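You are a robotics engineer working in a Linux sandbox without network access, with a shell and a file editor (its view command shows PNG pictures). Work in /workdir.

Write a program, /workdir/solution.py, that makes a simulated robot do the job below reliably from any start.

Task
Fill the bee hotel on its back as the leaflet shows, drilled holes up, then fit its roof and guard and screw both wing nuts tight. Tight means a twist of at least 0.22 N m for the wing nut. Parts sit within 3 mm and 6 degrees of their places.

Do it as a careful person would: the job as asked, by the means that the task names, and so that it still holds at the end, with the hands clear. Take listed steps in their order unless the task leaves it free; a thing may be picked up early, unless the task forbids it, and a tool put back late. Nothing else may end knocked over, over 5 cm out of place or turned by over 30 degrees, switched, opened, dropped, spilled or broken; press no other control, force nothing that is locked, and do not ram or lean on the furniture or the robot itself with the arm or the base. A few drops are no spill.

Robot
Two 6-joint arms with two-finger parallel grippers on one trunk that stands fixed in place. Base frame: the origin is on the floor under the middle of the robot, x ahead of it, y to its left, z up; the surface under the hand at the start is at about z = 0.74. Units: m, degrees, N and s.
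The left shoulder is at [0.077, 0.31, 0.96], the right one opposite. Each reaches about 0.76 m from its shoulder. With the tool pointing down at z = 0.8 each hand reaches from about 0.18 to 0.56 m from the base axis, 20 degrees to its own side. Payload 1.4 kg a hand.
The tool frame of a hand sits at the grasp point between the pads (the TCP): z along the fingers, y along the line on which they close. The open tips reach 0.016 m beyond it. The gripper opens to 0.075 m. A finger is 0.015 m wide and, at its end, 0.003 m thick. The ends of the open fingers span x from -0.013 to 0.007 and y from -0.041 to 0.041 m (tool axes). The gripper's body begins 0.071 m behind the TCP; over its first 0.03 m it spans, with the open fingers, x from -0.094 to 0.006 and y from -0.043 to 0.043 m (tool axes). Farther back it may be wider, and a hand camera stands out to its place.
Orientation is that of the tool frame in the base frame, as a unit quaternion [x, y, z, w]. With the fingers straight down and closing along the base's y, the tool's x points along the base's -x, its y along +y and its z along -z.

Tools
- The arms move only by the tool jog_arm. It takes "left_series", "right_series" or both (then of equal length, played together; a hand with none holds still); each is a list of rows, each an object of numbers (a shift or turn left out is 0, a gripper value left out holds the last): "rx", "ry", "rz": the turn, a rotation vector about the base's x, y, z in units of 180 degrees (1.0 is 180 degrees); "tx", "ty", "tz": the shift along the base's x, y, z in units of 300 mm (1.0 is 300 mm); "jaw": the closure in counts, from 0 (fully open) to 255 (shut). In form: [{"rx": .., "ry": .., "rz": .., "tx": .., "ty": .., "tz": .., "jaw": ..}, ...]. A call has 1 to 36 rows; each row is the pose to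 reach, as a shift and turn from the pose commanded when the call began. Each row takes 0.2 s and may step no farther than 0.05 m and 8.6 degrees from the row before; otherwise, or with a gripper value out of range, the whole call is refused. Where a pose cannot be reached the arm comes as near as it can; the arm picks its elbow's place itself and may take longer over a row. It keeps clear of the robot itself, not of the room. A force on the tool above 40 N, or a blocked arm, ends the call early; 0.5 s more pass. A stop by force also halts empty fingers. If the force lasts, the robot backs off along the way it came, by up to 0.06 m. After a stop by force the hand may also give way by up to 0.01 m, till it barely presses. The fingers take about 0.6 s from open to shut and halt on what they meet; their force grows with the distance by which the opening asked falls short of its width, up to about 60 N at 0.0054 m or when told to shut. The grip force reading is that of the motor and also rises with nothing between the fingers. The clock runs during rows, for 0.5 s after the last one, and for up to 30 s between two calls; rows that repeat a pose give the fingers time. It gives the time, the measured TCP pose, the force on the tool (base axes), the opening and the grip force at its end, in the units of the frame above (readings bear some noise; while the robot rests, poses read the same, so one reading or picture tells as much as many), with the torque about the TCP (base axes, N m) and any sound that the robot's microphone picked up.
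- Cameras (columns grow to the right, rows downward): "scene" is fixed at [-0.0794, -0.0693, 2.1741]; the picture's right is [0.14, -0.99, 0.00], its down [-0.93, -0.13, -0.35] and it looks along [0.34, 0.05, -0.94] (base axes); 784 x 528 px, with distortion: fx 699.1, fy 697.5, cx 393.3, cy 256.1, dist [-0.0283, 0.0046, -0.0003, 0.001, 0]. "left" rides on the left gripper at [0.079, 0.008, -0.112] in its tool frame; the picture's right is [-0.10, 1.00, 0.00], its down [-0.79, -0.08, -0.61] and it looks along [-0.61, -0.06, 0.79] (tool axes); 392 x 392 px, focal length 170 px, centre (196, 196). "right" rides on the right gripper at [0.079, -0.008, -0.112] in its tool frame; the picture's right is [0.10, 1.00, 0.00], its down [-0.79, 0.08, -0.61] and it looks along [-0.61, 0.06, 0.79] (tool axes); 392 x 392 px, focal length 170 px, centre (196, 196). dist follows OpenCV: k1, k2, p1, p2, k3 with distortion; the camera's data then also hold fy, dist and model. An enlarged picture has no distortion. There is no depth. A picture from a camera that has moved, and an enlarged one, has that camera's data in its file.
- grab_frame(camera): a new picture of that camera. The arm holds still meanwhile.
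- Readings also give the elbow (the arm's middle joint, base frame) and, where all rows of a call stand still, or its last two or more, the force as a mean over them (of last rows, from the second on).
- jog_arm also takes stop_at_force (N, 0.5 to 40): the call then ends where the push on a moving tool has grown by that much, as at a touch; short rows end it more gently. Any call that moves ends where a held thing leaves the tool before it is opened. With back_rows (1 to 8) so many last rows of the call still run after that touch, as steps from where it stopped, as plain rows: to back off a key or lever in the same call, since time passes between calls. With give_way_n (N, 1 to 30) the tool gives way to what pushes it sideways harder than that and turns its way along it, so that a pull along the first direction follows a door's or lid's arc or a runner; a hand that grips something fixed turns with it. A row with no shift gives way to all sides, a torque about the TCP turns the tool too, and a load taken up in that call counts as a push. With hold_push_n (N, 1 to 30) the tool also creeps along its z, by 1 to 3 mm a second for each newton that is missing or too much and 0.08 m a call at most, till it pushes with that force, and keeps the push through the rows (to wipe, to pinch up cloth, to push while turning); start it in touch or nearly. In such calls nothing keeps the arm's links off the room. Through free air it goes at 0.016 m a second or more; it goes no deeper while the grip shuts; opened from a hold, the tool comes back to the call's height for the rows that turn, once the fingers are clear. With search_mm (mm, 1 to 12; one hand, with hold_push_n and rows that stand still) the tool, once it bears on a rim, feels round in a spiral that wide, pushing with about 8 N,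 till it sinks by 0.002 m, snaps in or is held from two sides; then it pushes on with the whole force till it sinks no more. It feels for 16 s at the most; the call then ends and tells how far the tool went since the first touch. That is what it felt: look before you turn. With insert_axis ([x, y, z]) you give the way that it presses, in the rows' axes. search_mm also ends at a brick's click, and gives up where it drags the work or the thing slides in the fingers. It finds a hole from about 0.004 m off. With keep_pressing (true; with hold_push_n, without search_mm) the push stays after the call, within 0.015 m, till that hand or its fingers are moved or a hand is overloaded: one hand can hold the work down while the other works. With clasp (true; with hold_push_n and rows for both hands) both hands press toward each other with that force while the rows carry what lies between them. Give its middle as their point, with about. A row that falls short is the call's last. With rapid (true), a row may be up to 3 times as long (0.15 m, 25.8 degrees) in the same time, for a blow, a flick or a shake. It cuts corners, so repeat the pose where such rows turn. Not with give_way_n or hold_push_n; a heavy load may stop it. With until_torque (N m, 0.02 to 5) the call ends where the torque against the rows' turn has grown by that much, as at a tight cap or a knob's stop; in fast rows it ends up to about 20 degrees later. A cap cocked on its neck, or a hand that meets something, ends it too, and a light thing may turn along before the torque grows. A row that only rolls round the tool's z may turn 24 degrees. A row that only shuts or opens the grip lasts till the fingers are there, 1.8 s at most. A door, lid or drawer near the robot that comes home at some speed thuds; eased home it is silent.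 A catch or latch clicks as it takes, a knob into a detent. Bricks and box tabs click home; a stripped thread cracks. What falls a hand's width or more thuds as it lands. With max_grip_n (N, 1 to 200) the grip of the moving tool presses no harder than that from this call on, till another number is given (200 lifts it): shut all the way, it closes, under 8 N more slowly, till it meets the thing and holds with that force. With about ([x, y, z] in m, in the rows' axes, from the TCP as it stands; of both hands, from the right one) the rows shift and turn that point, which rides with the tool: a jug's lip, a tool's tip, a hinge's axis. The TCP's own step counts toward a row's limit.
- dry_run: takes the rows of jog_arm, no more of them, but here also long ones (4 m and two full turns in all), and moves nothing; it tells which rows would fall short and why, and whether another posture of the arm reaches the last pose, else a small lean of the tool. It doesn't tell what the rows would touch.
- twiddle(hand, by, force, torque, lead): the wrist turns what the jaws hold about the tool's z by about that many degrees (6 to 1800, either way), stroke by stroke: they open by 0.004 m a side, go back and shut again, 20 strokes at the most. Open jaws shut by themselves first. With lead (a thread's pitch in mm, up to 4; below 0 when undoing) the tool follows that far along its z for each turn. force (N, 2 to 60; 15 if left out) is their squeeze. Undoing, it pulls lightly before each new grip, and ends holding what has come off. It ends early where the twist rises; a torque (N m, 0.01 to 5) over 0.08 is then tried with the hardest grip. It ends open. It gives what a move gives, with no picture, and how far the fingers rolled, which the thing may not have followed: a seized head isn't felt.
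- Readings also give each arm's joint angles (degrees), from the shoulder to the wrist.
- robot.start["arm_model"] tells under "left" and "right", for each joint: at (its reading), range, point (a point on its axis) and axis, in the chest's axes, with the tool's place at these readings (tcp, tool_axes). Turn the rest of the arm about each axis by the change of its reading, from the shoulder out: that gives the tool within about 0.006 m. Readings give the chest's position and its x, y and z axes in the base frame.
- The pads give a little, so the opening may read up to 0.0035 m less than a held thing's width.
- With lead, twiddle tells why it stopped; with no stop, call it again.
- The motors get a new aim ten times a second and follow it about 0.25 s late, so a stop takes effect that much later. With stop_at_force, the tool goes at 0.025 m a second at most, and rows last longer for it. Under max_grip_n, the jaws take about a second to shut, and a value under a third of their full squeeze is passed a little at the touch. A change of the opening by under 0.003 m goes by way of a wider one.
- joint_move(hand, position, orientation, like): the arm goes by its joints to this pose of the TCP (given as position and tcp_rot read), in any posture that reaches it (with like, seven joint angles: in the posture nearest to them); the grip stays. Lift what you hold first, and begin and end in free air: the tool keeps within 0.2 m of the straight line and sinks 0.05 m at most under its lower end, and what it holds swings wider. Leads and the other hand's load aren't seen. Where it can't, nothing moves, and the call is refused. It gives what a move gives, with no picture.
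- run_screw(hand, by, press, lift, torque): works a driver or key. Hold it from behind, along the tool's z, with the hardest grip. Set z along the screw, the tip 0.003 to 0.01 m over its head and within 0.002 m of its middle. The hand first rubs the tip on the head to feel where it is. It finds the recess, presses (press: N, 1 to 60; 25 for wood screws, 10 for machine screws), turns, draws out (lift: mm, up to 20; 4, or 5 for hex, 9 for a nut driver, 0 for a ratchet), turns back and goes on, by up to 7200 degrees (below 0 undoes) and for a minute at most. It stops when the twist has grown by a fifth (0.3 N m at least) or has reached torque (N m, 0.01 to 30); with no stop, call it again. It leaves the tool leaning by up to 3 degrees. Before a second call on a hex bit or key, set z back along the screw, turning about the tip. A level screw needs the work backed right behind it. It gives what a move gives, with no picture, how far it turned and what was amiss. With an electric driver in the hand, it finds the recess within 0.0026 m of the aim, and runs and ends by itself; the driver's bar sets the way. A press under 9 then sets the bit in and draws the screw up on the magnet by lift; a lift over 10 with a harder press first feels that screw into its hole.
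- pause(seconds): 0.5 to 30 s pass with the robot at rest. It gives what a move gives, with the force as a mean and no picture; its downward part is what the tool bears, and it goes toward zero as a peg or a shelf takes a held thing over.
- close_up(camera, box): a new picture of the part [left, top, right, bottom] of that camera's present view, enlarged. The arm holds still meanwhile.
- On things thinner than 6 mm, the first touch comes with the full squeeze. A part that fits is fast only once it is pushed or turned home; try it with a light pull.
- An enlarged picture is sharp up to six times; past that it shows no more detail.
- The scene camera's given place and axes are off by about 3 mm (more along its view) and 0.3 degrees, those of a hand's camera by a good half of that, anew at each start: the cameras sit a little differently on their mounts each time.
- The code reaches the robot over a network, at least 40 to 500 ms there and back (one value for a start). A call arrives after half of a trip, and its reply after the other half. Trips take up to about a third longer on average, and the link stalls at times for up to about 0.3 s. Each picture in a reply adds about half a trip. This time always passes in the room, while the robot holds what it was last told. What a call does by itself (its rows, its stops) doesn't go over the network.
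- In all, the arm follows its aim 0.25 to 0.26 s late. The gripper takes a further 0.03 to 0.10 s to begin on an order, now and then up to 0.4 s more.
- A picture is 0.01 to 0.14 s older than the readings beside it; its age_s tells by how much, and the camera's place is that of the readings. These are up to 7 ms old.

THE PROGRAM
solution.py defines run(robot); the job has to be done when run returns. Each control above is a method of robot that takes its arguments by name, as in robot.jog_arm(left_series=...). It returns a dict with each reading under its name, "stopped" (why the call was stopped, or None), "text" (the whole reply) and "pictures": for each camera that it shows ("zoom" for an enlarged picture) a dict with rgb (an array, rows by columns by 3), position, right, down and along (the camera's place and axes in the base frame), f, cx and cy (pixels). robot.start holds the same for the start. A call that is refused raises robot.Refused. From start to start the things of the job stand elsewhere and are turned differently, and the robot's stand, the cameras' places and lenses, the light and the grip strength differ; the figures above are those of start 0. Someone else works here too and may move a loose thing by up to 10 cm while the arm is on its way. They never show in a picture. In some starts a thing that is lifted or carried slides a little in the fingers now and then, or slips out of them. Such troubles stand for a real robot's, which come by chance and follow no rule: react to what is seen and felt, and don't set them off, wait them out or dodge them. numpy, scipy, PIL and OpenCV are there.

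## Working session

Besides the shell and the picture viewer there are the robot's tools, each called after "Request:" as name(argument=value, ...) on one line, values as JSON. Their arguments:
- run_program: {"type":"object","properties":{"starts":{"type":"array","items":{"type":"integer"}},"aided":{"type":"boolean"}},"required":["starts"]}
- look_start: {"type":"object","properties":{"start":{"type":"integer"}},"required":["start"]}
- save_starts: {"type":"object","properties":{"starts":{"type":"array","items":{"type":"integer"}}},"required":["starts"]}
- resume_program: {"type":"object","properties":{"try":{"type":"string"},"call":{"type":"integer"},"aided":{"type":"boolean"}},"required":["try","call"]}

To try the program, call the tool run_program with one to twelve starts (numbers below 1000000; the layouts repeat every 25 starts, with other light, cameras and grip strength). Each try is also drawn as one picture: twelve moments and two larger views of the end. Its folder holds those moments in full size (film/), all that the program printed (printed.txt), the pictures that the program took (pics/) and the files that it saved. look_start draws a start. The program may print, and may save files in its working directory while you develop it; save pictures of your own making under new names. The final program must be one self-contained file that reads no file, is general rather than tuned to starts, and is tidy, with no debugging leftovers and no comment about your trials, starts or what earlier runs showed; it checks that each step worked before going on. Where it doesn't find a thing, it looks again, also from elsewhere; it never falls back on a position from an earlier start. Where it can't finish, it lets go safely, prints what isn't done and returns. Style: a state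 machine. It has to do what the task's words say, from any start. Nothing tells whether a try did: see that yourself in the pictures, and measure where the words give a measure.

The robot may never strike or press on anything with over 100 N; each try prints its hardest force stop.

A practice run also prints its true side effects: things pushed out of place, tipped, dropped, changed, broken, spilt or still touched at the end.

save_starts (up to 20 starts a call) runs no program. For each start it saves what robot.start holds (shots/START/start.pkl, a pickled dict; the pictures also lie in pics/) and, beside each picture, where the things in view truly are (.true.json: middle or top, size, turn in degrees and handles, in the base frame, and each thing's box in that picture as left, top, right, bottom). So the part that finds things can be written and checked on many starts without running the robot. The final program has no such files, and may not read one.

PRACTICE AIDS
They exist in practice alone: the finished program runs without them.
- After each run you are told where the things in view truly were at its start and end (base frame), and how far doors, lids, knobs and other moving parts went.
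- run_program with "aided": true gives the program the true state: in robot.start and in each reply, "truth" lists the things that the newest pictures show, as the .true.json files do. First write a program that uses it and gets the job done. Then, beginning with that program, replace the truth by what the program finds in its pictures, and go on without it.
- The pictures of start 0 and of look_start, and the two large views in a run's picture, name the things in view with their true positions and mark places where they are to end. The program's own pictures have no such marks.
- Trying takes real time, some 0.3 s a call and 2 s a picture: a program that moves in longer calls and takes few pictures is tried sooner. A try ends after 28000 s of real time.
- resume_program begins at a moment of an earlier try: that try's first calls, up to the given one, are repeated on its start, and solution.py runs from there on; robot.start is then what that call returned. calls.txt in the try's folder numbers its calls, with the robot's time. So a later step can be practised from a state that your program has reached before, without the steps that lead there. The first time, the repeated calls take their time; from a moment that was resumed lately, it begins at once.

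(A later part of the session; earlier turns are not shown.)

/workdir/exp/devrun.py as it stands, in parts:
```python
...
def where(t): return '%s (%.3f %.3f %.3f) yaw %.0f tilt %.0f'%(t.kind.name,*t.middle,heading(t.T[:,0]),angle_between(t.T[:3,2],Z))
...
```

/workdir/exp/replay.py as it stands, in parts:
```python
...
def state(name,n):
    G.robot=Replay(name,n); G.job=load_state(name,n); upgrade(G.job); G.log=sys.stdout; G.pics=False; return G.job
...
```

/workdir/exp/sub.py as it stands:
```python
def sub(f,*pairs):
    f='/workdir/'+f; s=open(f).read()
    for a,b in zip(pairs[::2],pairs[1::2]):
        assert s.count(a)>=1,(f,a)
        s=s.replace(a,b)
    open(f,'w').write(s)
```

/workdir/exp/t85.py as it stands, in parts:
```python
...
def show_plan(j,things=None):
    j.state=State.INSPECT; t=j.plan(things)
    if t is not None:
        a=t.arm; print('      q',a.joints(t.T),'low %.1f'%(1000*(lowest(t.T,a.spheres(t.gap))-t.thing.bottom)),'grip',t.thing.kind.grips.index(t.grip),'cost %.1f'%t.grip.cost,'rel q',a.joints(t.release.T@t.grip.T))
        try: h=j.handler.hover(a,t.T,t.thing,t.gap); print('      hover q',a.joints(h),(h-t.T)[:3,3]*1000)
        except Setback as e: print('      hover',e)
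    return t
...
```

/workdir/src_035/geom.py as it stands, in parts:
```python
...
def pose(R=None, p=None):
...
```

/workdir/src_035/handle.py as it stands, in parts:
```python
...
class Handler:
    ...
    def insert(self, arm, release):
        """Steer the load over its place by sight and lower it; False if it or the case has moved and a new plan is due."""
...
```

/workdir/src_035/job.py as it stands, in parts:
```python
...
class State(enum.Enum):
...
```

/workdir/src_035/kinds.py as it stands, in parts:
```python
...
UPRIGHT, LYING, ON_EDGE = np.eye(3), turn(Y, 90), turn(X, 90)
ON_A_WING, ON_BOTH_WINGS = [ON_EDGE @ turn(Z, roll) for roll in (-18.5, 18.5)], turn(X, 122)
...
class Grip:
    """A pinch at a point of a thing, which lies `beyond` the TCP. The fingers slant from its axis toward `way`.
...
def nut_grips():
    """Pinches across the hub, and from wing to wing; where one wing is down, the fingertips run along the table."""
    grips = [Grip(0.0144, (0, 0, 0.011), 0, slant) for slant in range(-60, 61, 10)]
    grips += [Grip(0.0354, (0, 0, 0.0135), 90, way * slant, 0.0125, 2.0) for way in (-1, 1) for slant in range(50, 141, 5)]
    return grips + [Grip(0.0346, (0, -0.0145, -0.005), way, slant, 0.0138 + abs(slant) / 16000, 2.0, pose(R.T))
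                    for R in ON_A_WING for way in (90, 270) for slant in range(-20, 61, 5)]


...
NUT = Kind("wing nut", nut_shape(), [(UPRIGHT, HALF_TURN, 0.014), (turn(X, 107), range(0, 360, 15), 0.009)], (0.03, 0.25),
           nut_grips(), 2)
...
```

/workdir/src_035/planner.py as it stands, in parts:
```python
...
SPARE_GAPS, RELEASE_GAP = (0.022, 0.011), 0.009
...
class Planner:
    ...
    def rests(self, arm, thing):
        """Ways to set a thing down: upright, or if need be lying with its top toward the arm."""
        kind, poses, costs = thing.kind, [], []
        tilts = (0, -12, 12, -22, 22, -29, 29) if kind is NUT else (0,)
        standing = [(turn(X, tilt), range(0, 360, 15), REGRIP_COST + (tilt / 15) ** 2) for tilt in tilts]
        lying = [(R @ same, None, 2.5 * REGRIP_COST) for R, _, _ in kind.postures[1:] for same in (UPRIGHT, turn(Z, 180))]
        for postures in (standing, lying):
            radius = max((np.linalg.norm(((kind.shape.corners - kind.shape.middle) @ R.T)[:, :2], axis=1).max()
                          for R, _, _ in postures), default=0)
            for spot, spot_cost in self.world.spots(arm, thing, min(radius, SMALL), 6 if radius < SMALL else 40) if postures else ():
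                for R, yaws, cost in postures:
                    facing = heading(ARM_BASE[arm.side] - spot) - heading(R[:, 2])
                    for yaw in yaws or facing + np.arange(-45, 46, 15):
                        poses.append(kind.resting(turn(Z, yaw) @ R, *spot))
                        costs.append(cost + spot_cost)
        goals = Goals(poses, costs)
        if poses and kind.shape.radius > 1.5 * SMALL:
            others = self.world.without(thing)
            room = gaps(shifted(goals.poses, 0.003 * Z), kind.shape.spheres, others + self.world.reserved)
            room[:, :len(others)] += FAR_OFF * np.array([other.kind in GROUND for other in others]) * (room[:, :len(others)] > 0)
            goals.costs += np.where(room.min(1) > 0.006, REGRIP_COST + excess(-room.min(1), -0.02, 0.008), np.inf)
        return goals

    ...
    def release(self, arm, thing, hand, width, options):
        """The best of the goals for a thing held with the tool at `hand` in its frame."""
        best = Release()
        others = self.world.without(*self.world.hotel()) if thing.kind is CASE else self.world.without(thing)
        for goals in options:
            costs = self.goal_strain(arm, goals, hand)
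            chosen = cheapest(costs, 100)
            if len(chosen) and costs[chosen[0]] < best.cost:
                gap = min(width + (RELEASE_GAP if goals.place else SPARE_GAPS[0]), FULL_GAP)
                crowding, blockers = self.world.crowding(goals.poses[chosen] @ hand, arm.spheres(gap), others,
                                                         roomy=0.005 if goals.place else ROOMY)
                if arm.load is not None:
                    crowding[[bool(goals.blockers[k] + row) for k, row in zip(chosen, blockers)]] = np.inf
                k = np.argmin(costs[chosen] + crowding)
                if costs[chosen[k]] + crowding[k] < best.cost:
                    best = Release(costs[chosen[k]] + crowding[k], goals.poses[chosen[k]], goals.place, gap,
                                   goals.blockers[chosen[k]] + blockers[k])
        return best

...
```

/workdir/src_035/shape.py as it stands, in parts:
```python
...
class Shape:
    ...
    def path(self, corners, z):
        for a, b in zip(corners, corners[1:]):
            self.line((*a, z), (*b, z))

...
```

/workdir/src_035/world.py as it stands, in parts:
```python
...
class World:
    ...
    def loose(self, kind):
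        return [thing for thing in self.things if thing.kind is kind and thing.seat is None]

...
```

```bash
cd /workdir; for s in 210 207 215; do echo == $s; sed -n '/^SURVEY/,$p' runs/035_start$s/log.txt | cut -c1-190 | grep -v '^CHOOSE' | grep -v '^    hotel\|side q\|^CARRY\|^PICK\|^INSPECT\|^RECOVER\|jump' | tail -n +3 | head -70; done
```

```text
== 210
    found tray(0.472 0.289 t0 q0.53), leaflet(0.762 0.092 t0 q0.88), board(0.463 -0.280 t1 q0.53), guard(0.379 -0.188 t3 q0.92), roof(0.608 -0.351 t1 q0.86), cane(0.319 0.051 t0 q0.98), tube
    plan l case (0.448 0.024 0.787) yaw 94 tilt 0 r0.48 lean 0 skew 0 gap 38 -> spot (0.41 -0.01) yaw 60 tilt 0 lean 0 cost 18.4 0.5s
    again 126 q0.87 3 [ 0.2  0.1 -0.3 -0.1  0.  -0. ]
    plan l case (0.448 0.024 0.787) yaw 94 tilt 0 r0.48 lean 0 skew 0 gap 38 -> spot (0.41 -0.01) yaw 60 tilt 0 lean 0 cost 18.4 0.4s
    glance 129 q0.89 [ 0.3 -0.4  0.6  0.  -0.1 -0.1]
    grasp 133 [-0.4  0.5  0.6 -0.1 -0.1  0.2] gap 15.8 of 15.9 sag [ 0.  -0.   0.  -0.1 -0.  -0. ]
     load q0.87 [ 0.4 -1.   0.9 -0.2  0.2  0.1]  
    plan r wing nut (0.353 -0.470 0.749) yaw -13 tilt 0 r0.34 lean 20 skew 0 gap 36 -> place lean 20 cost 3.6 0.3s
    again 146 q0.96 2 [ 1.9 -1.9 -1.4 -0.  -0.   0.4]
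    plan r wing nut (0.355 -0.472 0.747) yaw -13 tilt 0 r0.34 lean 20 skew 0 gap 36 -> place lean 20 cost 3.6 0.0s
    glance 149 q0.60 [-0.   1.2  0.7  0.4  0.  -0.1]
    grasp 152 [-1.2 -0.7  1.6 -0.2  0.1  0.1] gap 13.9 of 14.4 sag [ 0.1 -0.1 -0.1  0.1 -0.   0. ]
    lower 166 goal 6 ok (-0.3 -0.8 9) (0.0 -1.1 7)
SCREW 169 t281 cpu63 #17
    part 172 q0.66 [ 0.5  0.1  6.5 -0.1  0.1  0.2]
    nut seen True
    plan r wing nut (0.283 -0.345 0.745) yaw -79 tilt 122 r0.23 lean 2 skew 0 gap 57 -> spot (0.38 -0.52) yaw -125 tilt 107 lean 13 cost 27.4 0.5s
    again 176 q0.94 2 [ 2.  -0.9 -1.6 -0.   0.   0.8]
    plan r wing nut (0.285 -0.346 0.743) yaw -79 tilt 122 r0.23 lean 2 skew 0 gap 57 -> spot (0.38 -0.52) yaw -125 tilt 107 lean 13 cost 27.5 0.5s
    glance 179 q0.76 [ 0.4  2.8 -0.3 -0.4  0.4 -0.3]
    grasp 182 [-1.3 -0.2  1.8  0.1  0.1 -0.2] gap 34.0 of 35.4 sag [ 0.  -0.2  0.   0.   0.1  0.1]
    plan r wing nut (0.368 -0.514 0.747) yaw -95 tilt 107 r0.38 lean 52 skew 0 gap 57 -> spot (0.36 -0.47) yaw 165 tilt 12 lean 43 cost 17.5 0.3s
    again 193 q0.95 2 [ 1.8 -5.6 -1.6 20.4 14.2 -2.5]
    plan r wing nut (0.370 -0.520 0.746) yaw -100 tilt 90 r0.38 lean 40 skew 0 gap 57 -> spot (0.32 -0.53) yaw -75 tilt 12 lean 39 cost 16.6 0.3s
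    glance 196 q0.59 [ 0.6  1.2 -0.3 -1.3  0.5 -1.3]
      ! 199 stopped in row 3 (right hand): the held thing left the tool; the commanded pose is now the measured one
    grasp 200 [-1.6 -1.4  3.  -0.1 -0.5 -0.1] gap 0.0 of 34.6 sag [-0.1 -0.  -0.  -0.  -0.   0. ]
  SETBACK 200 Slip the wing nut left the fingers
SEARCH 202 t350 cpu73 #18
    found nut(0.370 -0.521 t90 q0.93) missing {} 1s
    plan r wing nut (0.370 -0.521 0.745) yaw -94 tilt 90 r0.38 lean 40 skew 0 gap 57 -> spot (0.32 -0.53) yaw 180 tilt 12 lean 39 cost 16.6 0.3s
    again 215 q0.93 2 [ 2.1  0.3 -0.  -0.  -0.  -0.4]
    plan r wing nut (0.372 -0.521 0.745) yaw -94 tilt 90 r0.38 lean 40 skew 0 gap 57 -> spot (0.32 -0.53) yaw 180 tilt 12 lean 39 cost 16.6 0.3s
    glance 218 q0.57 [ 0.9  1.7 -0.4 -0.6 -0.   1.5]
      ! 221 stopped in row 5 (right hand): the held thing left the tool; the commanded pose is now the measured one
    grasp 222 [-0.2 -1.   4.  -0.2 -0.2 -0.3] gap 0.1 of 34.6 sag [ 0.   0.  -0.  -0.2 -0.  -0. ]
  SETBACK 222 Slip the wing nut left the fingers
SEARCH 224 t396 cpu79 #18
    found nut(0.365 -0.528 t90 q0.85) missing {} 1s
    plan r wing nut (0.365 -0.528 0.747) yaw -92 tilt 90 r0.38 lean 40 skew 0 gap 57 -> spot (0.32 -0.53) yaw -75 tilt 12 lean 39 cost 16.6 0.3s
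    again 237 q1.00 2 [ 1.6  0.4 -1.1 -0.1 -0.  -0.7]
    plan r wing nut (0.367 -0.528 0.746) yaw -93 tilt 90 r0.38 lean 40 skew 0 gap 57 -> spot (0.32 -0.53) yaw -75 tilt 12 lean 39 cost 16.6 0.3s
    glance 240 q0.53 [-0.   0.4  0.5 -0.8 -0.3 -0.4]
    grasp 243 [-0.4  0.3  2.9  0.2 -0.4 -0.2] gap 33.7 of 34.6 sag [ 0.1  0.  -0.1 -0.1 -0.1 -0. ]
     load q0.39 [-0.9  2.3  0.3 -0.1  0.2 -0.6]  
    plan r wing nut (0.359 -0.563 0.751) yaw -75 tilt 12 r0.40 lean 12 skew 0 gap 36 -> place lean 0 cost 2.4 0.0s
    again 254 q0.93 2 [ 3.1  0.6 -3.9 -5.2 12.2 14.5]
    plan r wing nut (0.363 -0.562 0.748) yaw -60 tilt 1 r0.40 lean 1 skew 0 gap 36 -> place lean 0 cost 1.3 0.0s
    glance 257 q0.60 [ 0.2 -0.8  0.7  0.4  0.5  0.1]
    grasp 260 [ 0.6 -1.   0.6  0.1  0.  -0.2] gap 13.9 of 14.4 sag [ 0.1 -0.1 -0.2  0.2  0.   0. ]
    lower 275 goal 6 ok (-0.1 0.2 10) (0.4 -0.0 6)
SCREW 278 t508 cpu90 #18
    part 281 q0.68 [ 0.3 -0.   4.7  0.5  0.7  0.1]
    nut seen True
FINISH 281 t509 cpu90 #19
END 283 t514 cpu90 ['274048']
== 207
    found tray(0.421 0.242 t1 q0.49), leaflet(0.724 -0.046 t0 q0.92), board(0.423 -0.358 t1 q0.58), guard(0.441 -0.220 t9 q0.90), roof(0.577 -0.445 t1 q0.87), cane(0.450 0.292 t0 q0.99), nut
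    plan r wing nut (0.444 -0.496 0.754) yaw 61 tilt 0 r0.43 lean 0 skew 0 gap 36 -> place lean 0 cost 1.3 0.3s
    again 125 q0.93 2 [-1.8 -0.7  0.7  0.1  0.1 -0.4]
    plan r wing nut (0.442 -0.497 0.755) yaw 61 tilt 0 r0.43 lean 0 skew 0 gap 36 -> place lean 0 cost 1.3 0.0s
    glance 128 q0.65 [0.1 0.1 0.7 0.1 0.4 0.3]
    grasp 131 [ 0.8 -0.8  1.8  0.  -0.2 -0.2] gap 14.3 of 14.4 sag [-0.  -0.1 -0.1  0.1  0.  -0. ]
      ! 132 heard: thud
      ! 132 stopped in row 28 (right hand): the held thing left the tool; the commanded pose is now the measured one
  SETBACK 133 Slip the wing nut left the fingers
SCREW 135 t252 cpu54 #17
    part 138 q0.31 [-0.   0.   0.6  0.7 -0.1 46. ]
    part 142 q0.25 [ -0.7  -0.2   0.9   0.9   0.7 104.9]
    part 145 q0.31 [ 0.   0.3  1.   0.8 -0.6 58. ]
    nut seen False
    plan r wing nut (0.238 -0.395 0.746) yaw -89 tilt 122 r0.20 lean 13 skew 0 gap 57 -> spot (0.36 -0.49) yaw -166 tilt 107 lean 28 cost 29.0 0.4s
    again 149 q0.97 2 [ 0.6 -1.  -0.4  0.   0.1 -0.3]
    plan r wing nut (0.238 -0.396 0.745) yaw -89 tilt 122 r0.20 lean 13 skew 0 gap 57 -> spot (0.36 -0.49) yaw -166 tilt 107 lean 28 cost 28.7 0.4s
    glance 152 q0.71 [-1.3  3.3 -0.4 -0.2  0.7 -0.2]
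    grasp 155 [-1.7 -0.5  2.  -0.1  0.5 -0.1] gap 33.8 of 35.4 sag [-0.1 -0.1  0.  -0.1 -0.  -0.1]
    plan r wing nut (0.356 -0.481 0.755) yaw -166 tilt 107 r0.35 lean 52 skew 0 gap 57 -> spot (0.29 -0.55) yaw 150 tilt 12 lean 43 cost 17.3 0.3s
    again 166 q0.94 2 [ -2.3  -3.5  -2.3  20.2 -14.5  -0.9]
    plan r wing nut (0.353 -0.484 0.753) yaw -170 tilt 90 r0.35 lean 40 skew 0 gap 57 -> spot (0.31 -0.60) yaw -90 tilt 12 lean 39 cost 15.9 0.3s
    glance 169 q0.60 [ 0.9 -2.4  1.5 -1.3  0.8  1.1]
    grasp 172 [ 2.2 -2.   3.2 -0.3 -0.7  0.3] gap 33.0 of 34.6 sag [ 0.1 -0.  -0.1  0.2 -0.1  0.1]
     load q0.52 [ 0.   1.4  1.1  0.6 -0.3  0.4]  
    plan r wing nut (0.298 -0.553 0.751) yaw 135 tilt 12 r0.35 lean 12 skew 0 gap 36 -> place lean 0 cost 2.5 0.0s
    again 183 q0.95 2 [-2.4 -4.  -1.8  8.4 -8.4 -0.1]
    plan r wing nut (0.295 -0.557 0.750) yaw 135 tilt 0 r0.35 lean 0 skew 0 gap 36 -> place lean 0 cost 1.3 0.0s
    glance 186 q0.58 [ 0.4  1.2 -0.3  0.1  0.3  0.8]
    grasp 189 [ 0.2 -0.   0.7  0.1 -0.  -0.2] gap 13.8 of 14.4 sag [ 0.2 -0.1 -0.1  0.1 -0.1  0.1]
      ! 193 left hand out of reach, approached as far as the arm can: row 15 (row 15: the arm would meet the other arm; short by 0.006 m and 1.0 degrees)
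    side NONE
    lower 207 goal 6 ok (0.1 -0.0 11) (0.1 0.1 11) w(0.9 1.3 6) (1.3 0.9 5) (0.8 1.3 5)
SCREW 210 t422 cpu71 #18
    part 213 q0.62 [  0.3  -0.5   5.6   2.2  -0.7 163.5]
    nut seen True
FINISH 213 t424 cpu71 #19
END 216 t432 cpu71 ['268500']
== 215
    found tray(0.421 0.190 t0 q0.56), leaflet(0.725 -0.096 t1 q0.91), board(0.423 -0.398 t0 q0.56), guard(0.305 -0.372 t7 q0.91), roof(0.554 -0.465 t0 q0.89), cane(0.313 0.078 t0 q0.96), tub
    found tube(0.624 0.214 t90 q0.86) missing {} 0s
    plan r drilled block (0.293 -0.054 0.769) yaw 65 tilt 0 r0.34 lean 0 skew 0 gap 51 -> spot (0.28 -0.62) yaw -135 tilt 0 lean 0 cost 9.2 0.5s
    again 131 q0.94 2 [ 0.3  1.4  0.   0.1 -0.  -0.1]
    plan r drilled block (0.293 -0.052 0.769) yaw 65 tilt 0 r0.34 lean 0 skew 0 gap 51 -> spot (0.28 -0.62) yaw -135 tilt 0 lean 0 cost 9.2 0.6s
    glance 134 q0.85 [0.9 2.6 0.  0.2 0.2 0.1]
    grasp 137 [-0.2 -0.   0.3  0.  -0.1  0.1] gap 28.2 of 28.8 sag [-0.1 -0.  -0.  -0.   0.   0. ]
     load q0.80 [ 0.2  0.2  0.5 -0.1 -0.  -0.1]  
    plan r case (0.443 -0.118 0.789) yaw -100 tilt 0 r0.42 lean 0 skew 0 gap 38 -> spot (0.34 -0.09) yaw -120 tilt 0 lean 0 cost 10.4 0.3s
    again 150 q0.90 3 [ 0.1 -2.2  0.2  0.1 -0.  -0.1]
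    plan r case (0.443 -0.120 0.789) yaw -100 tilt 0 r0.42 lean 0 skew 0 gap 38 -> spot (0.34 -0.09) yaw -120 tilt 0 lean 0 cost 10.4 0.3s
    glance 153 q0.90 [ 1.1  1.2 -0.5  0.2 -0.   0. ]
    grasp 157 [ 0.4  1.3  1.5  0.1 -0.3  0.1] gap 15.9 of 15.7 sag [ 0.   0.  -0.1  0.   0.   0. ]
     load q0.91 [-2.1  0.3  0.6 -0.3  0.  -0.2]  
    plan r wing nut (0.503 -0.328 0.756) yaw 7 tilt 0 r0.44 lean 10 skew 0 gap 36 -> place lean 10 cost 2.0 0.3s
    again 169 q0.92 2 [ 0.2 -1.3 -0.1  0.   0.1 -0.4]
    plan r wing nut (0.503 -0.329 0.756) yaw 6 tilt 0 r0.44 lean 10 skew 0 gap 36 -> place lean 10 cost 2.0 0.0s
    glance 173 q0.63 [ 1.   1.   0.4 -0.3  0.1  0.7]
    grasp 176 [-1.1 -2.1 -0.9 -0.1  0.1 -0.3] gap 14.3 of 14.4 sag [-0.1  0.   0.  -0.1  0.  -0. ]
    lower 190 goal 6 ok (-0.5 0.9 8) (-0.2 0.9 6)
SCREW 193 t378 cpu62 #17
    part 196 q0.68 [ 0.5  0.1  5.9 -0.6  0.1  0.7]
    nut seen True
    plan r wing nut (0.449 -0.575 0.745) yaw 10 tilt 122 r0.48 lean 8 skew 14 gap 46 -> spot (0.37 -0.53) yaw -170 tilt 107 lean 18 cost 38.9 0.1s
    again 200 q0.96 2 [ 0.7 -1.3  1.1 -0.1 -0.  -0.3]
    plan r wing nut (0.450 -0.577 0.746) yaw 10 tilt 122 r0.48 lean 8 skew 14 gap 46 -> spot (0.37 -0.53) yaw -170 tilt 107 lean 18 cost 38.8 0.1s
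    glance 203 q0.71 [ 5.  -3.4 -0.7 -1.2 -0.4  0.1]
    glance 205 q0.76 [ 2.  -1.4 -0.5 -0.7 -0.3  0.3]
      ! 208 stopped in row 4 (right hand): the held thing left the tool; the commanded pose is now the measured one
    grasp 209 [ 0.2 -1.1  4.9  0.  -0.2 -0.2] gap 0.0 of 35.4 sag [ 0.   0.2 -0.5  0.3 -0.1  0. ]
  SETBACK 209 Slip the wing nut left the fingers
SEARCH 211 t419 cpu66 #18
    found nut(0.451 -0.579 t90 q0.93) missing {} 8s
    plan NONE
SURVEY 220 t437 cpu74 #18
    again 310 q0.88 66 [-0.8 -0.1  0.5  0.   0.  -0.1]
    found tray(0.421 0.190 t0 q0.56), leaflet(0.725 -0.096 t1 q0.91), board(0.423 -0.398 t0 q0.56), nut(0.453 -0.581 t90 q0.85) missing {} 4s
    plan NONE
SURVEY 310 t547 cpu79 #18
    again 399 q0.87 66 [ 0.1 -0.7 -0.1 -0.1  0.1 -0. ]
    found tray(0.421 0.190 t0 q0.56), leaflet(0.725 -0.096 t1 q0.91), board(0.423 -0.398 t0 q0.56), nut(0.451 -0.579 t90 q0.90) missing {} 4s
    plan NONE
SURVEY 399 t654 cpu85 #18
    again 488 q0.89 66 [-0.3  0.8  0.6  0.2  0.1  0.1]
    found tray(0.421 0.190 t0 q0.56), leaflet(0.725 -0.096 t1 q0.91), board(0.423 -0.398 t0 q0.56), nut(0.452 -0.580 t90 q0.89) missing {} 4s
    plan NONE
SURVEY 488 t762 cpu91 #18
    again 577 q0.90 66 [ 1.   0.1  0.3  0.  -0.2 -0. ]
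    found tray(0.421 0.190 t0 q0.56), leaflet(0.725 -0.096 t1 q0.91), board(0.423 -0.398 t0 q0.56), nut(0.454 -0.580 t90 q0.74) missing {} 8s
    plan NONE
SURVEY 577 t870 cpu100 #18
FINISH 577 t870 cpu100 #18
END 579 t884 cpu100 ['271100']
```

```bash
cd /workdir; cat src/find.py; cat exp/vw.py exp/ov.py exp/replay.py
```

```text
from plan import *

FIELD = (vec(0.17, -0.74), vec(0.87, 0.74))
LEVEL_STEP = TRAY - TABLE
VIEW_SLACK = 0.0015


class Thing(Body):
    """One of the things on the table, where it was last seen. A fitted part has its seat in the case's frame."""

    def __init__(self, kind, T, quality=1.0):
        super().__init__(kind.shape, T)
        self.kind, self.quality, self.seat = kind, quality, None

    @property
    def support(self):
        """The height at which a piece of the hotel rests."""
        return TABLE if self.seat is None else TABLE + self.seat[2, 3]

    @property
    def tilted(self):
        return self.T[2, 2] < math.cos(math.radians(2.5))


@functools.lru_cache(None)
def outline(kind, posture):
    """What shows from above at a posture's level, from the middle: its sides (points and directions) and its faces."""
    R, _, level = kind.postures[posture]
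    T = kind.resting(R, 0, 0, 0)
    eye = apply(inv(T), 50 * Z)
    points, tangents = kind.shape.edges(eye)
    keep = (kind.shape.entry(eye, points, -0.0003) >= 1) & (np.abs(tangents @ R[2]) < 0.5)
    points, tangents = apply(T, points[keep]), tangents[keep] @ R.T
    keep = np.abs(points[:, 2] - level) < 0.0095
    points, angles = points[keep], np.degrees(np.arctan2(tangents[keep, 1], tangents[keep, 0]))
    lengthwise = np.abs(wrap(angles, 180)) < 45
    sides = [lengthwise, ~lengthwise]
    if kind.shape.radius < 0.05:
        sides = [side & (way * points[:, 1 - k] > 0) for k, side in enumerate(sides) for way in (-1, 1)]
    steps = np.linspace(-kind.shape.radius, kind.shape.radius, 45)
    grid = np.stack([*(a.ravel() for a in np.meshgrid(steps, steps)), np.full(len(steps) ** 2, max(level - 0.004, 0.001))], 1)
    grid = grid[(Body(kind.shape, T).distance(grid) < 0) & (np.linalg.norm(grid[:, None] - points, axis=2).min(1) < 0.02)]
    return [(some(points[side], 80), some(angles[side], 80)) for side in sides if side.any()], some(grid, 40)


def best_views(views, body, others, count):
    """The sharpest pictures of a body, each from a place of its own."""
    probes = apply(body.T, some(body.shape.points, 20))
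    ranked = []
    for view in views:
        sight = body.middle - view.eye
        uv = view.project(probes)
        inside = ((uv > 0) & (uv < view.size)).all(1).mean()
        if inside > 0.2:
            ranked.append((inside ** 3 * math.sqrt(view.f) * -sight[2] / norm(sight) ** 3, view))
    ranked = sorted(ranked, key=lambda entry: -entry[0])[:4 * count]
    ranked = sorted(((worth * view.shows(probes, others).mean() ** 2, view) for worth, view in ranked), key=lambda entry: -entry[0])
    chosen = []
    for worth, view in ranked:
        if worth > 0.2 / count * ranked[0][0] and all(norm(view.eye - other.eye) > 0.02 for other in chosen):
            chosen.append(view)
    return chosen[:count]


def overlap(a, b, depth=0.003):
    """Whether two bodies take the same room."""
    apart = norm(a.middle - b.middle)
    if apart > a.shape.radius + b.shape.radius:
        return False
    if a.shape is b.shape and apart < 1.5 * a.shape.half.min():
        return True
    return any(other.distance(np.vstack([apply(one.T, one.shape.points), one.middle])).min() < -depth
               for one, other in ((a, b), (b, a)))


def leanings(kind, T):
    """Poses near T in which a small thing is propped up on something."""
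    body = Body(kind.shape, T)
    if kind in DRILLED:
        top = vec(*body.middle[:2], body.top)
        return [turned(T, turn(turn(Z, way) @ X, 13), top) for way in range(0, 360, 60)]
    if kind is NUT:
        return [kind.resting(turn(Z, yaw) @ turn(Y, 45), *body.middle[:2], body.bottom) for yaw in range(0, 360, 20)]
    if kind in PIPES and abs(T[2, 2]) < 0.5:
        return [kind.resting(turn(cross(T[:3, 2], Z), pitch) @ T[:3, :3], *body.middle[:2], TABLE)
                for pitch in (-42, -22, 22, 42)]
    return []


def nut_poses(T, thorough):
    """The ways in which a nut may rest that looks as if it were at T; if thorough, at every turn."""
    body = Body(NUT.shape, T)
    if T[2, 2] > 0.9:
        turns = [turn(Z, heading(T[:, 0]) + yaw) for yaw in (range(0, 180, 20) if thorough else [0])]
    else:
        turns = [turn(Z, heading(T[:, 2]) + 90 + yaw) @ R for R in (*ON_A_WING, ON_BOTH_WINGS)
                 for yaw in (range(0, 360, 20) if thorough else [0])]
    return [NUT.resting(R, *body.middle[:2], body.bottom) for R in turns]


def has_room(thing, others):
    return not any(overlap(thing, other) for other in others if other.kind not in GROUND)


def tint_seen(views, thing, others):
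    """How far the thing's surface shows the tint of its kind; glints count little."""
    shares = []
    for view in views:
        points = apply(thing.T, visible_edges(view, thing, others)[0])
        if len(points) > 4:
            u, v = np.clip(view.project(thing.middle + 0.75 * (points - thing.middle)), 0, view.size - 1).astype(int).T
            weights = np.where(view.tone[v, u].min(1) > 0.76, 0.3, 1.0)
            shares.append(np.average(tint_share(view.tone[v, u], thing.kind.tint), weights=weights))
    return (np.mean(shares) + max(shares)) / 2 if shares else 0.0


class Finder:
    """Finds things in a set of pictures: outlines laid on plans suggest places, edge fits confirm them."""

    def __init__(self, views, low=FIELD[0], high=FIELD[1], cell=0.0015):
        self.views, self.low, self.high, self.cell, self.plans = views, low, high, cell, {}

    def plan(self, z):
        step = round((z - TABLE - 0.002) / LEVEL_STEP)
        if step not in self.plans:
            self.plans[step] = Plan(self.views, TABLE + 0.002 + step * LEVEL_STEP, self.low, self.high, self.cell)
        return self.plans[step]

    def open_ground(self, plan, kind, support, known):
        """1 where the thing's middle may be when it rests at this height, else 0."""
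        ground = np.ones(plan.x.shape, np.float32)
        inside = -ground
        for case in (thing for thing in known if thing.kind is CASE and support > TRAY):
            plan.blank(ground, case)
            return 1 - ground
        for thing in known:
            if thing.kind is CASE and kind is BENCH:
                ground[plan.y < thing.middle[1] + CASE.shape.half[1]] = 0
            if thing.kind not in GROUND:
                plan.blank(ground, thing)
                continue
            x, y = (np.float32(a * plan.x[:, :1] + c) + np.float32(b * plan.y[:1]) for a, b, _, c in inv(thing.T)[:2])
            inside = np.maximum(inside, np.minimum(TRAY_HALF[0] - np.abs(x), TRAY_HALF[1] - np.abs(y)))
            if thing.kind is BENCH:
                front, left = {LEAFLET: (0.2, 0.1), BOARD: (TABLE_FRONT + 0.17, -0.45)}.get(kind, (TABLE_FRONT, TABLE_LEFT))
                ground[(x < front - 0.005) | (y > left - 0.02) | (y < TABLE_RIGHT + 0.02)] = 0
        return ground * (inside > -0.6 * kind.shape.radius if support == TRAY else inside < 0.3 * kind.shape.radius)

    def suggestions(self, kind, known, count, supports=(TABLE, TRAY)):
        """For each posture the poses at which the outline is met best, on all its sides."""
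        found = []
        for posture, (R, yaws, level) in enumerate(kind.postures):
            sides, faces = outline(kind, posture)
            here = []
            for support in supports if kind.shape.radius < 0.15 else (TABLE,):
                plan = self.plan(support + level)
                along = functools.lru_cache(None)(plan.along)
                tint = None if kind.tint is None else plan.tinted(kind.tint)
                best, which = np.full(plan.x.shape, -1, np.float32), np.zeros(plan.x.shape, np.float32)
                for yaw in yaws:
                    spin = turn(Z, yaw).T
                    scores = [plan.mean_over([along(round((a + yaw) / 12) * 12 % 180) for a in angles], points @ spin)
                              for points, angles in sides]
                    score = (sum(scores) / len(scores) + functools.reduce(np.minimum, scores)) / 2
                    if tint is not None:
                        score += 0.5 * plan.mean_over([tint] * len(faces), faces @ spin)
                    which[score > best] = yaw
                    best = np.maximum(best, score)
                best *= self.open_ground(plan, kind, support, known)
                here += [(score, kind.resting(turn(Z, which[at]) @ R, *plan.place(at)[:2], support))
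                         for score, at in peaks(best, max(0.008, 0.07 * kind.shape.radius) / self.cell, count) if score > 0]
            found += sorted(here, key=lambda entry: -entry[0])[:count]
        return found

    def confirm(self, kind, T, known, thorough=False):
        """The thing as the sharpest pictures show it near this pose: flat on what is under it, or else tilted.

        Being thorough means trying a nut at every turn, and a filling leaning every way."""
        guess = Body(kind.shape, T)
        solid = [thing for thing in known if thing.kind not in GROUND]
        fixed = kind in (BENCH, BOARD, LEAFLET)
        views = best_views(self.views, guess, solid, 8 if fixed else 4)
        if not views:
            return Thing(kind, T, 0.0)
        reach = min(0.008, 0.2 * kind.shape.radius)
        top = vec(*guess.middle[:2], guess.top)

        def fitted(start, up, tilt):
            prior = spread(0.008, up, tilt, 8, pivot=top - start[:3, 3])
            fit = fit_edges(views, kind.shape, start, prior, reach, solid, slack=VIEW_SLACK)
            return fit_edges(views, kind.shape, start, prior, reach, solid, fit.T, VIEW_SLACK) if fit.quality > 0.4 else fit

        starts = nut_poses(T, thorough) if kind is NUT else [T]
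        best = max((fitted(start, 0.002 if kind is NUT else 0.0007, 0.3) for start in starts), key=lambda fit: fit.quality)
        if not fixed and best.quality > 0.3 - 0.1 * thorough and len(views) > 1:
            starts = [best.T] + (leanings(kind, best.T) if thorough else [])
            tilted = max((fitted(start, 0.004, 6) for start in starts), key=lambda fit: fit.quality)
            if tilted.quality > best.quality + 0.06:
                best = tilted
        thing = Thing(kind, best.T, best.quality * min(1.0, best.seen / 0.5) - 0.12 * (len(views) == 1))
        if kind.tint is not None and kind.shape.radius < 0.05:
            thing.quality += 0.6 * (min(tint_seen(views, thing, solid), 0.8) - 0.7)
        return thing

    def sole(self, kind, known, count=5):
        """The best match for a large thing of which there is just one."""
        found = [(score, self.confirm(kind, T, known)) for score, T in self.suggestions(kind, known, count)]
        for _, thing in found:
            thing.quality -= 0.2 * (kind not in FIXED and not has_room(thing, known))
        return max(found, key=lambda entry: entry[0] + entry[1].quality, default=(0, None))[1]

    def again(self, thing, known, hotel=()):
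        """The best match for a thing that was seen near here before. A piece of the hotel takes the others along."""
        def confirmed(T, thorough):
            riders = [Thing(part.kind, T @ inv(thing.T) @ part.T) for part in hotel if part is not thing]
            return self.confirm(thing.kind, T, known + riders, thorough)

        found = [confirmed(thing.T, False)]
        if found[0].quality < 0.72 or thing.kind is NUT and thing.tilted:
            for _, T in self.suggestions(thing.kind, known, 3, (thing.support,) if hotel else (TABLE, TRAY)):
                reversed_ = hotel and T[:3, 0] @ thing.T[:3, 0] < 0
                found.append(confirmed(T @ pose(turn(Z, 180)) if reversed_ else T, True))
        return max(found, key=lambda match: match.quality)

    def small(self, wanted, known, supports=(TABLE, TRAY)):
        """Up to the wanted number of each kind. Clear matches come first and then hide the doubtful ones."""
        found = []
        for least, more in ((0.74, 3), (0.64, 6), (0.54, 10))[:3 if TABLE in supports else 2]:
            candidates = []
            for kind, count in wanted.items():
                missing = count - sum(thing.kind is kind for thing in found)
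                tried = []
                suggested = self.suggestions(kind, known + found, 2 * missing + more, supports) if missing else ()
                for _, T in sorted(suggested, key=lambda entry: -entry[0]):
                    guess = Body(kind.shape, T)
                    if not any(norm((guess.middle - other.middle)[:2]) < 0.005 and T[2, 2] == other.T[2, 2]
                               and abs(T[2, 3] - other.T[2, 3]) < 0.012 for other in tried):
                        tried.append(guess)
                        candidates.append(self.confirm(kind, T, known + found, more > 3 and len(tried) <= missing + 3))
            for thing in sorted(candidates, key=lambda thing: -thing.quality):
                if (thing.quality > max(least, 0.68 * (thing.kind in DIVIDERS)) and sum(other.kind is thing.kind for other in found) < wanted[thing.kind]
                        and has_room(thing, known + found)):
                    found.append(thing)
        return found

    def specks(self, known):
        """Places on the table where something shows besides the known things, the plainest first."""
        plan = Plan(self.views, TRAY + 0.002, self.low, self.high, self.cell, [thing for thing in known if thing.kind not in GROUND])
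        ground = np.maximum(*(self.open_ground(plan, NUT, support, known) for support in (TABLE, TRAY)))
        return [plan.place(at) + 0.007 * Z for score, at in peaks(plan.detail() * ground, 0.04 / self.cell, 40) if score > 0.35]
from sv import *
def views_at(name,nums):
    """the job at the last state before the first call, and the views of these calls"""
    st=sorted(int(x[:4]) for x in os.listdir('/workdir/runs/%s/st'%name)); n=max(s for s in st if s<min(nums))
    j=state(name,n); G.log=None; R=G.robot; out=[]
    for k in range(n,max(nums)):
        c=R.C[k-R.base]
        if c[0] in('close_up','grab_frame'):
            a=next(a for a in j.crew.arms if a.side==c[1]['camera']); p=c[2]['pictures']; v=a.view(p.get('zoom') or p[a.side])
            if k+1 in nums: out.append(v)
        elif 'left_position' in c[2]:
            for a in j.crew.arms:
                if c[0]!='jog_arm' or a.side+'_series' in c[1]: a.read(c[2])
    G.log=sys.stdout; return j,out
def show(views,b,size=0.06,px=200):
    out=[]
    for v in views:
        u=v.project(b.middle); h=v.f*size/2/v.depth(b.middle); k=px/(2*h)
        M=np.array([[k,0,px/2-k*u[0]],[0,k,px/2-k*u[1]]]); im=cv2.warpAffine(v.rgb,M,(px,px),flags=cv2.INTER_CUBIC)
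        for p in v.project(apply(b.T,visible_edges(v,b,[])[0])): cv2.circle(im,(int((k*p[0]+M[0,2])*16),int((k*p[1]+M[1,2])*16)),14,(0,255,255),-1,cv2.LINE_AA,4)
        out.append(im[...,::-1])
    return out
def grid(rows):
    w=max(len(r) for r in rows); cv2.imwrite('/workdir/v/a.png',np.vstack([np.hstack(r+[0*r[0]]*(w-len(r))) for r in rows]))
import sys,glob,cv2,numpy as np
run=sys.argv[1]; size=int(sys.argv[2]); cols=int(sys.argv[3]); ims=[]
for a in sys.argv[4:]:
    r=run
    if ':' in a: r,a=a.split(':')
    n,_,tag=a.partition('_')
    for f in sorted(glob.glob('/workdir/runs/%s/ov/%04d_%s*.jpg'%(r,int(n),tag))):
        im=cv2.imread(f); k=size/max(im.shape[:2]); im=cv2.resize(im,None,fx=k,fy=k,interpolation=cv2.INTER_AREA); cv2.putText(im,f.split('/')[-1][:-4],(3,14),0,.5,(0,255,255),1); ims.append(im)
h=max(i.shape[0] for i in ims); w=max(i.shape[1] for i in ims); W=np.zeros((h*((len(ims)+cols-1)//cols),w*min(cols,len(ims)),3),np.uint8)
for k,i in enumerate(ims): W[k//cols*h:k//cols*h+i.shape[0],k%cols*w:k%cols*w+i.shape[1]]=i
cv2.imwrite('/workdir/v/a.png',W)
from devrun import *
import devrun
from ana import sheet
np.set_printoptions(precision=1,suppress=True,linewidth=200)
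class Replay:
    class Refused(Exception): pass
    def __init__(s,name,n):
        f=open('/workdir/runs/%s/calls.pkl'%name,'rb'); s.C=[]
        while True:
            try: s.C.append(pickle.load(f))
            except Exception: break
        s.start=s.C[0][2]; s.C=[c for c in s.C if c[0]!='note']; s.base=min(int(x[:4]) for x in os.listdir('/workdir/runs/%s/st'%name)); s.n=n
    def __getattr__(s,name):
        def call(**kw):
            c=s.C[s.n-s.base]; s.n+=1
            assert c[0]==name,(name,c[0],s.n); return c[2]
        return call
def state(name,n):
    G.robot=Replay(name,n); G.job=load_state(name,n); upgrade(G.job); G.log=sys.stdout; G.pics=False; return G.job
def seek(j,n):
    """bring the arms' readings to just before call n (1-based)"""
    R=G.robot
    for k in range(R.n,n-1):
        c=R.C[k-R.base]
        if 'left_position' in c[2]:
            for a in j.crew.arms:
                if c[0]!='jog_arm' or a.side+'_series' in c[1]: lg,G.log=G.log,None; a.read(c[2]); G.log=lg
    R.n=n-1
```

```bash
cd /workdir; python exp/ov.py 035_start204 250 4 170_again 174_glance 035_start229:290_again0 035_start229:297_glance 035_start215:200_again 035_start215:205_glance 035_start204:200_glance; ls runs/035_start204/ov | head -30
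```

```text
0122_plan.jpg
0129_plan.jpg
0136_plan.jpg
0143_plan.jpg
0150_again0.jpg
0150_again1.jpg
0150_again2.jpg
0153_glance.jpg
0155_glance.jpg
0162_load.jpg
0170_again0.jpg
0170_again1.jpg
0174_glance.jpg
0193_plan.jpg
0197_again0.jpg
0197_again1.jpg
0200_glance.jpg
0209_again0.jpg
0209_again1.jpg
0212_glance.jpg
0219_load.jpg
0227_again0.jpg
0227_again1.jpg
0230_glance.jpg
0238_again0.jpg
0238_again1.jpg
0241_glance.jpg
0247_load.jpg
0255_again0.jpg
0255_again1.jpg
```

View /workdir/v/a.png

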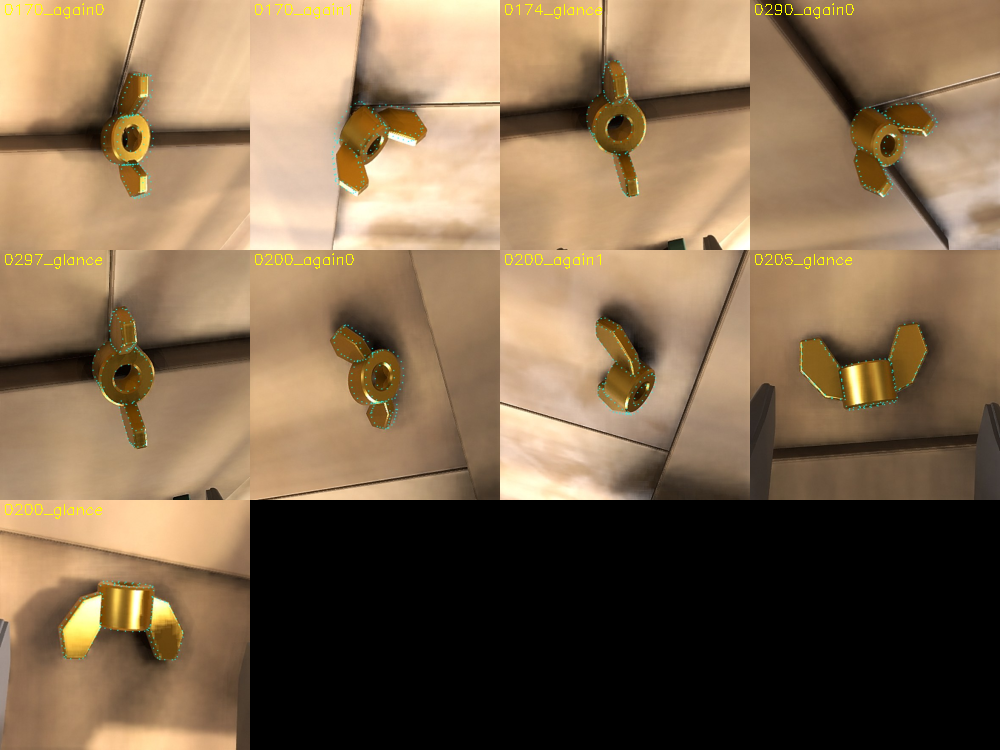

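```bash
cd /workdir; python - <<'E'
import sys; sys.path.insert(0,'exp')
from sub import sub
sub('src/kinds.py','''    """Pinches across the hub, and from wing to wing; where one wing is down, the fingertips run along the table."""
    grips = [Grip(0.0144, (0, 0, 0.011), 0, slant) for slant in range(-60, 61, 10)]
    grips += [Grip(0.0354, (0, 0, 0.0135), 90, way * slant, 0.0125, 2.0) for way in (-1, 1) for slant in range(50, 141, 5)]
    return grips + [Grip(0.0346, (0, -0.0145, -0.005), way, slant, 0.0138 + abs(slant) / 16000, 2.0, pose(R.T))
''','''    """Pinches across the hub. A nut on its side is pinched along its axis, or less surely from wing to wing."""
    grips = [Grip(0.0144, (0, 0, 0.011), 0, slant) for slant in range(-60, 61, 10)]
    grips += [Grip(0.0115, (0, -0.0058, 0), way, slant, 0.016, 0.5, pose(ON_EDGE.T))
              for way in (0, 180) for slant in range(-40, 41, 10)]
    grips += [Grip(0.0354, (0, 0, 0.0135), 90, way * slant, 0.0125, 10) for way in (-1, 1) for slant in range(50, 141, 10)]
    return grips + [Grip(0.0346, (0, -0.0145, -0.005), way, slant, 0.0138 + abs(slant) / 16000, 15, pose(R.T))
''','for R in ON_A_WING for way in (90, 270) for slant in range(-20, 61, 5)]','for R in ON_A_WING for way in (90, 270) for slant in range(-20, 61, 10)]')
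sub('src/planner.py','tilts = (0, -12, 12, -22, 22, -29, 29) if kind is NUT else (0,)','tilts = (0, -17, 17, -29, 29, -34, 34) if kind is NUT else (0,)',
'(RELEASE_GAP if goals.place else SPARE_GAPS[0])','(RELEASE_GAP if goals.place or thing.kind is NUT else SPARE_GAPS[0])')
E
cat exp/t85.py; cat > exp/t90.py <<'E'
from t85 import *
for name,n in (('035_start204',193),('035_start204',170),('035_start204',209),('035_start229',290),('035_start210',176),('035_start210',193),('035_start207',149),('035_start215',200),('035_start215',220)):
    j=state(name,n); print('==',name,n); j.state=State.INSPECT; j.planner.failures=[]
    for t in j.world.loose(NUT): print('  nut',where(t)); show_plan(j,[t])
E
cd exp; python t90.py
```

```text
from t74 import *
def show_plan(j,things=None):
    j.state=State.INSPECT; t=j.plan(things)
    if t is not None:
        a=t.arm; print('      q',a.joints(t.T),'low %.1f'%(1000*(lowest(t.T,a.spheres(t.gap))-t.thing.bottom)),'grip',t.thing.kind.grips.index(t.grip),'cost %.1f'%t.grip.cost,'rel q',a.joints(t.release.T@t.grip.T))
        try: h=j.handler.hover(a,t.T,t.thing,t.gap); print('      hover q',a.joints(h),(h-t.T)[:3,3]*1000)
        except Setback as e: print('      hover',e)
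    return t
if __name__=='__main__':
    j=state('034_start136',435); print('cane'); show_plan(j)
    j=state('034_start128',min(int(l.split()[1]) for l in open('/workdir/runs/034_start128/log.txt') if l.startswith('CHOOSE') and '#15' in l)); print('roof'); show_plan(j)
    print(np.array([blindness(j.crew.arms[1],g.T) for g in ROOF.grips]).reshape(-1,9))
    j=state('034_start129',762); print('nuts 129')
    for n in j.world.loose(NUT): j.world.forget(n)
    def at(R,mid): return pose(R,vec(*mid)-R@NUT.shape.middle)
    for R,mid in ((turn(Z,86)@turn(Y,46),(0.5435,-0.1015,0.7508)),(turn(Z,0)@ON_A_WING[0],(0.4448,-0.4237,0.7455))):
        n=Thing(NUT,at(R,mid)); j.world.things.append(n); print(desc(n)); show_plan(j,[n])
    j=state('034_start160',916); print('nuts 160',j.world.in_hand,j.crew.active.load)
    for n in j.world.loose(NUT): j.world.forget(n)
    for R,mid in ((turn(Z,-169+90)@ON_BOTH_WINGS,(0.2849,-0.3457,0.7442)),(turn(Z,169+90)@ON_A_WING[1],(0.4072,-0.4795,0.7454))):
        n=Thing(NUT,at(R,mid)); j.world.things.append(n); print(desc(n)); show_plan(j,[n])
== 035_start204 193
  nut wing nut (0.444 -0.424 0.745) yaw 1 tilt 90
    plan r wing nut (0.444 -0.424 0.745) yaw 1 tilt 90 r0.40 lean 21 skew 0 gap 22 -> spot (0.38 -0.55) yaw -84 tilt 107 lean 43 cost 29.5 0.2s
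      q [-19.   33.7 114.7   9.2  81.7 -17.5] low 5.9 grip 21 cost 0.5 rel q [-35.1  27.8 139.  -27.9 108.5  49.1]
      hover q [-19.   30.6 113.7  13.2  81.7 -17.5] [-0.   0.  20.4]
  nut wing nut (0.517 -0.099 0.745) yaw -92 tilt 90
    plan r wing nut (0.517 -0.099 0.745) yaw -92 tilt 90 r0.50 lean 1 skew 0 gap 34 -> spot (0.36 -0.56) yaw 135 tilt 34 lean 58 cost 21.6 0.4s
      q [ 27.7  68.8  46.5  62.   87.5 -59.1] low 7.2 grip 28 cost 0.5 rel q [-63.2  50.8 104.6  13.8  30.8  -2. ]
      hover q [ 27.7  67.4  44.8  65.   87.5 -59.1] [-0.   0.  19.1]
== 035_start204 170
  nut wing nut (0.444 -0.424 0.745) yaw 1 tilt 90
    plan r wing nut (0.444 -0.424 0.745) yaw 1 tilt 90 r0.40 lean 21 skew 0 gap 22 -> spot (0.38 -0.55) yaw -84 tilt 107 lean 43 cost 29.5 0.2s
      q [-19.   33.7 114.7   9.2  81.7 -17.5] low 5.9 grip 21 cost 0.5 rel q [-35.1  27.8 139.  -27.9 108.5  49.1]
      hover q [-19.   30.6 113.7  13.2  81.7 -17.5] [-0.   0.  20.4]
  nut wing nut (0.546 -0.105 0.754) yaw 90 tilt 47
    plan l wing nut (0.546 -0.105 0.754) yaw 90 tilt 47 r0.63 lean 48 skew 14 gap 36 -> place lean 0 cost 10.0 0.0s
      q [ 33.2  76.3  42.2  27.5  59.4 -39.3] low 2.8 grip 6 cost 0.0 rel q [ 44.   50.8  63.5  71.   90.1 105.8]
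      hover q [ 33.6  70.6  44.4  30.9  59.6 -39. ] [-4.9 -0.7 40.8]
== 035_start204 209
  nut wing nut (0.454 -0.428 0.746) yaw 28 tilt 122
    plan r wing nut (0.454 -0.428 0.746) yaw 28 tilt 122 r0.41 lean 43 skew 0 gap 22 -> spot (0.32 -0.56) yaw -45 tilt 34 lean 61 cost 29.2 0.1s
      q [-31.4  58.   75.1  56.   47.3 -53.9] low 1.0 grip 20 cost 0.5 rel q [-20.5  45.  121.6  -7.1 148.1  -1.4]
      hover q [-32.6  58.8  66.2  65.1  47.5 -55.4] [  8.5 -16.1  29.3]
  nut wing nut (0.517 -0.099 0.745) yaw -92 tilt 90
    plan r wing nut (0.517 -0.099 0.745) yaw -92 tilt 90 r0.50 lean 1 skew 0 gap 34 -> spot (0.36 -0.56) yaw 135 tilt 34 lean 58 cost 21.6 0.4s
      q [ 27.7  68.8  46.5  62.   87.5 -59.1] low 7.2 grip 28 cost 0.5 rel q [-63.2  50.8 104.6  13.8  30.8  -2. ]
      hover q [ 27.7  67.4  44.8  65.   87.5 -59.1] [-0.   0.  19.1]
== 035_start229 290
  nut wing nut (0.545 -0.102 0.750) yaw 89 tilt 46
    plan l wing nut (0.545 -0.102 0.750) yaw 89 tilt 46 r0.63 lean 47 skew 14 gap 36 -> place lean 0 cost 9.2 0.0s
      q [ 33.3  76.3  43.1  27.2  60.  -40.3] low 2.6 grip 6 cost 0.0 rel q [ 53.3  48.7  67.3  69.4  90.  -80.3]
      hover q [ 33.7  70.3  45.8  30.4  60.2 -40. ] [-5.4 -0.7 40.9]
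== 035_start210 176
  nut wing nut (0.285 -0.346 0.743) yaw -79 tilt 122
    plan r wing nut (0.285 -0.346 0.743) yaw -79 tilt 122 r0.23 lean 25 skew 7 gap 22 -> spot (0.36 -0.56) yaw -15 tilt 29 lean 61 cost 23.7 0.2s
      q [-31.3  15.  158.1 -10.1  72.7  51.8] low 4.0 grip 17 cost 0.5 rel q [-17.1  57.1  96.9  23.9 150.3  -2.7]
      hover q [-33.8   4.5 158.6   0.5  71.9  49.3] [-12.   -2.4  26.3]
== 035_start210 193
  nut wing nut (0.370 -0.520 0.746) yaw -100 tilt 90
    plan r wing nut (0.370 -0.520 0.746) yaw -100 tilt 90 r0.38 lean 2 skew 0 gap 34 -> spot (0.32 -0.60) yaw -45 tilt 34 lean 58 cost 21.5 0.2s
      q [-39.4  44.1  95.4  41.7  90.7  62.7] low 7.1 grip 19 cost 0.5 rel q [-25.5  53.6  99.6  21.6 147.4   6.5]
      hover q [-39.4  41.7  94.6  44.9  90.7  62.7] [-0.   0.  19.1]
== 035_start207 149
  nut wing nut (0.238 -0.396 0.745) yaw -89 tilt 122
    plan r wing nut (0.238 -0.396 0.745) yaw -89 tilt 122 r0.20 lean 11 skew 21 gap 34 -> spot (0.36 -0.47) yaw 0 tilt 34 lean 56 cost 26.3 0.2s
      q [-45.3   8.7 155.2   5.3  83.   45.6] low 5.8 grip 17 cost 0.5 rel q [ -3.9  42.2 122.6   5.  146.7  -6.6]
      hover q [-46.3   1.1 154.   14.1  82.9  44.5] [-4.7 -0.1 24.5]
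== 035_start215 200
  nut wing nut (0.450 -0.577 0.746) yaw 10 tilt 122
    plan r wing nut (0.450 -0.577 0.746) yaw 10 tilt 122 r0.48 lean 23 skew 21 gap 34 -> spot (0.46 -0.34) yaw 0 tilt 34 lean 58 cost 28.6 0.1s
      q [-36.3  66.6  51.8  63.6  70.1 -42.4] low 4.5 grip 19 cost 0.5 rel q [ 15.4  55.2  94.6  24.  149.   -2.8]
      hover q [-36.7  66.1  46.8  69.3  70.  -42.8] [ 0.8 -4.9 25.8]
== 035_start215 220
  nut wing nut (0.451 -0.579 0.747) yaw 10 tilt 90
    plan r wing nut (0.451 -0.579 0.747) yaw 10 tilt 90 r0.48 lean 11 skew 0 gap 34 -> spot (0.42 -0.57) yaw -30 tilt 34 lean 61 cost 26.9 0.1s
      q [-31.5  64.5  55.5  60.   84.1 -40.8] low 6.5 grip 20 cost 0.5 rel q [-14.8  56.3  99.1   0.4 146.8 -17.9]
      hover q [-31.5  62.8  54.1  63.   84.1 -40.8] [-0.   0.  19.7]
```

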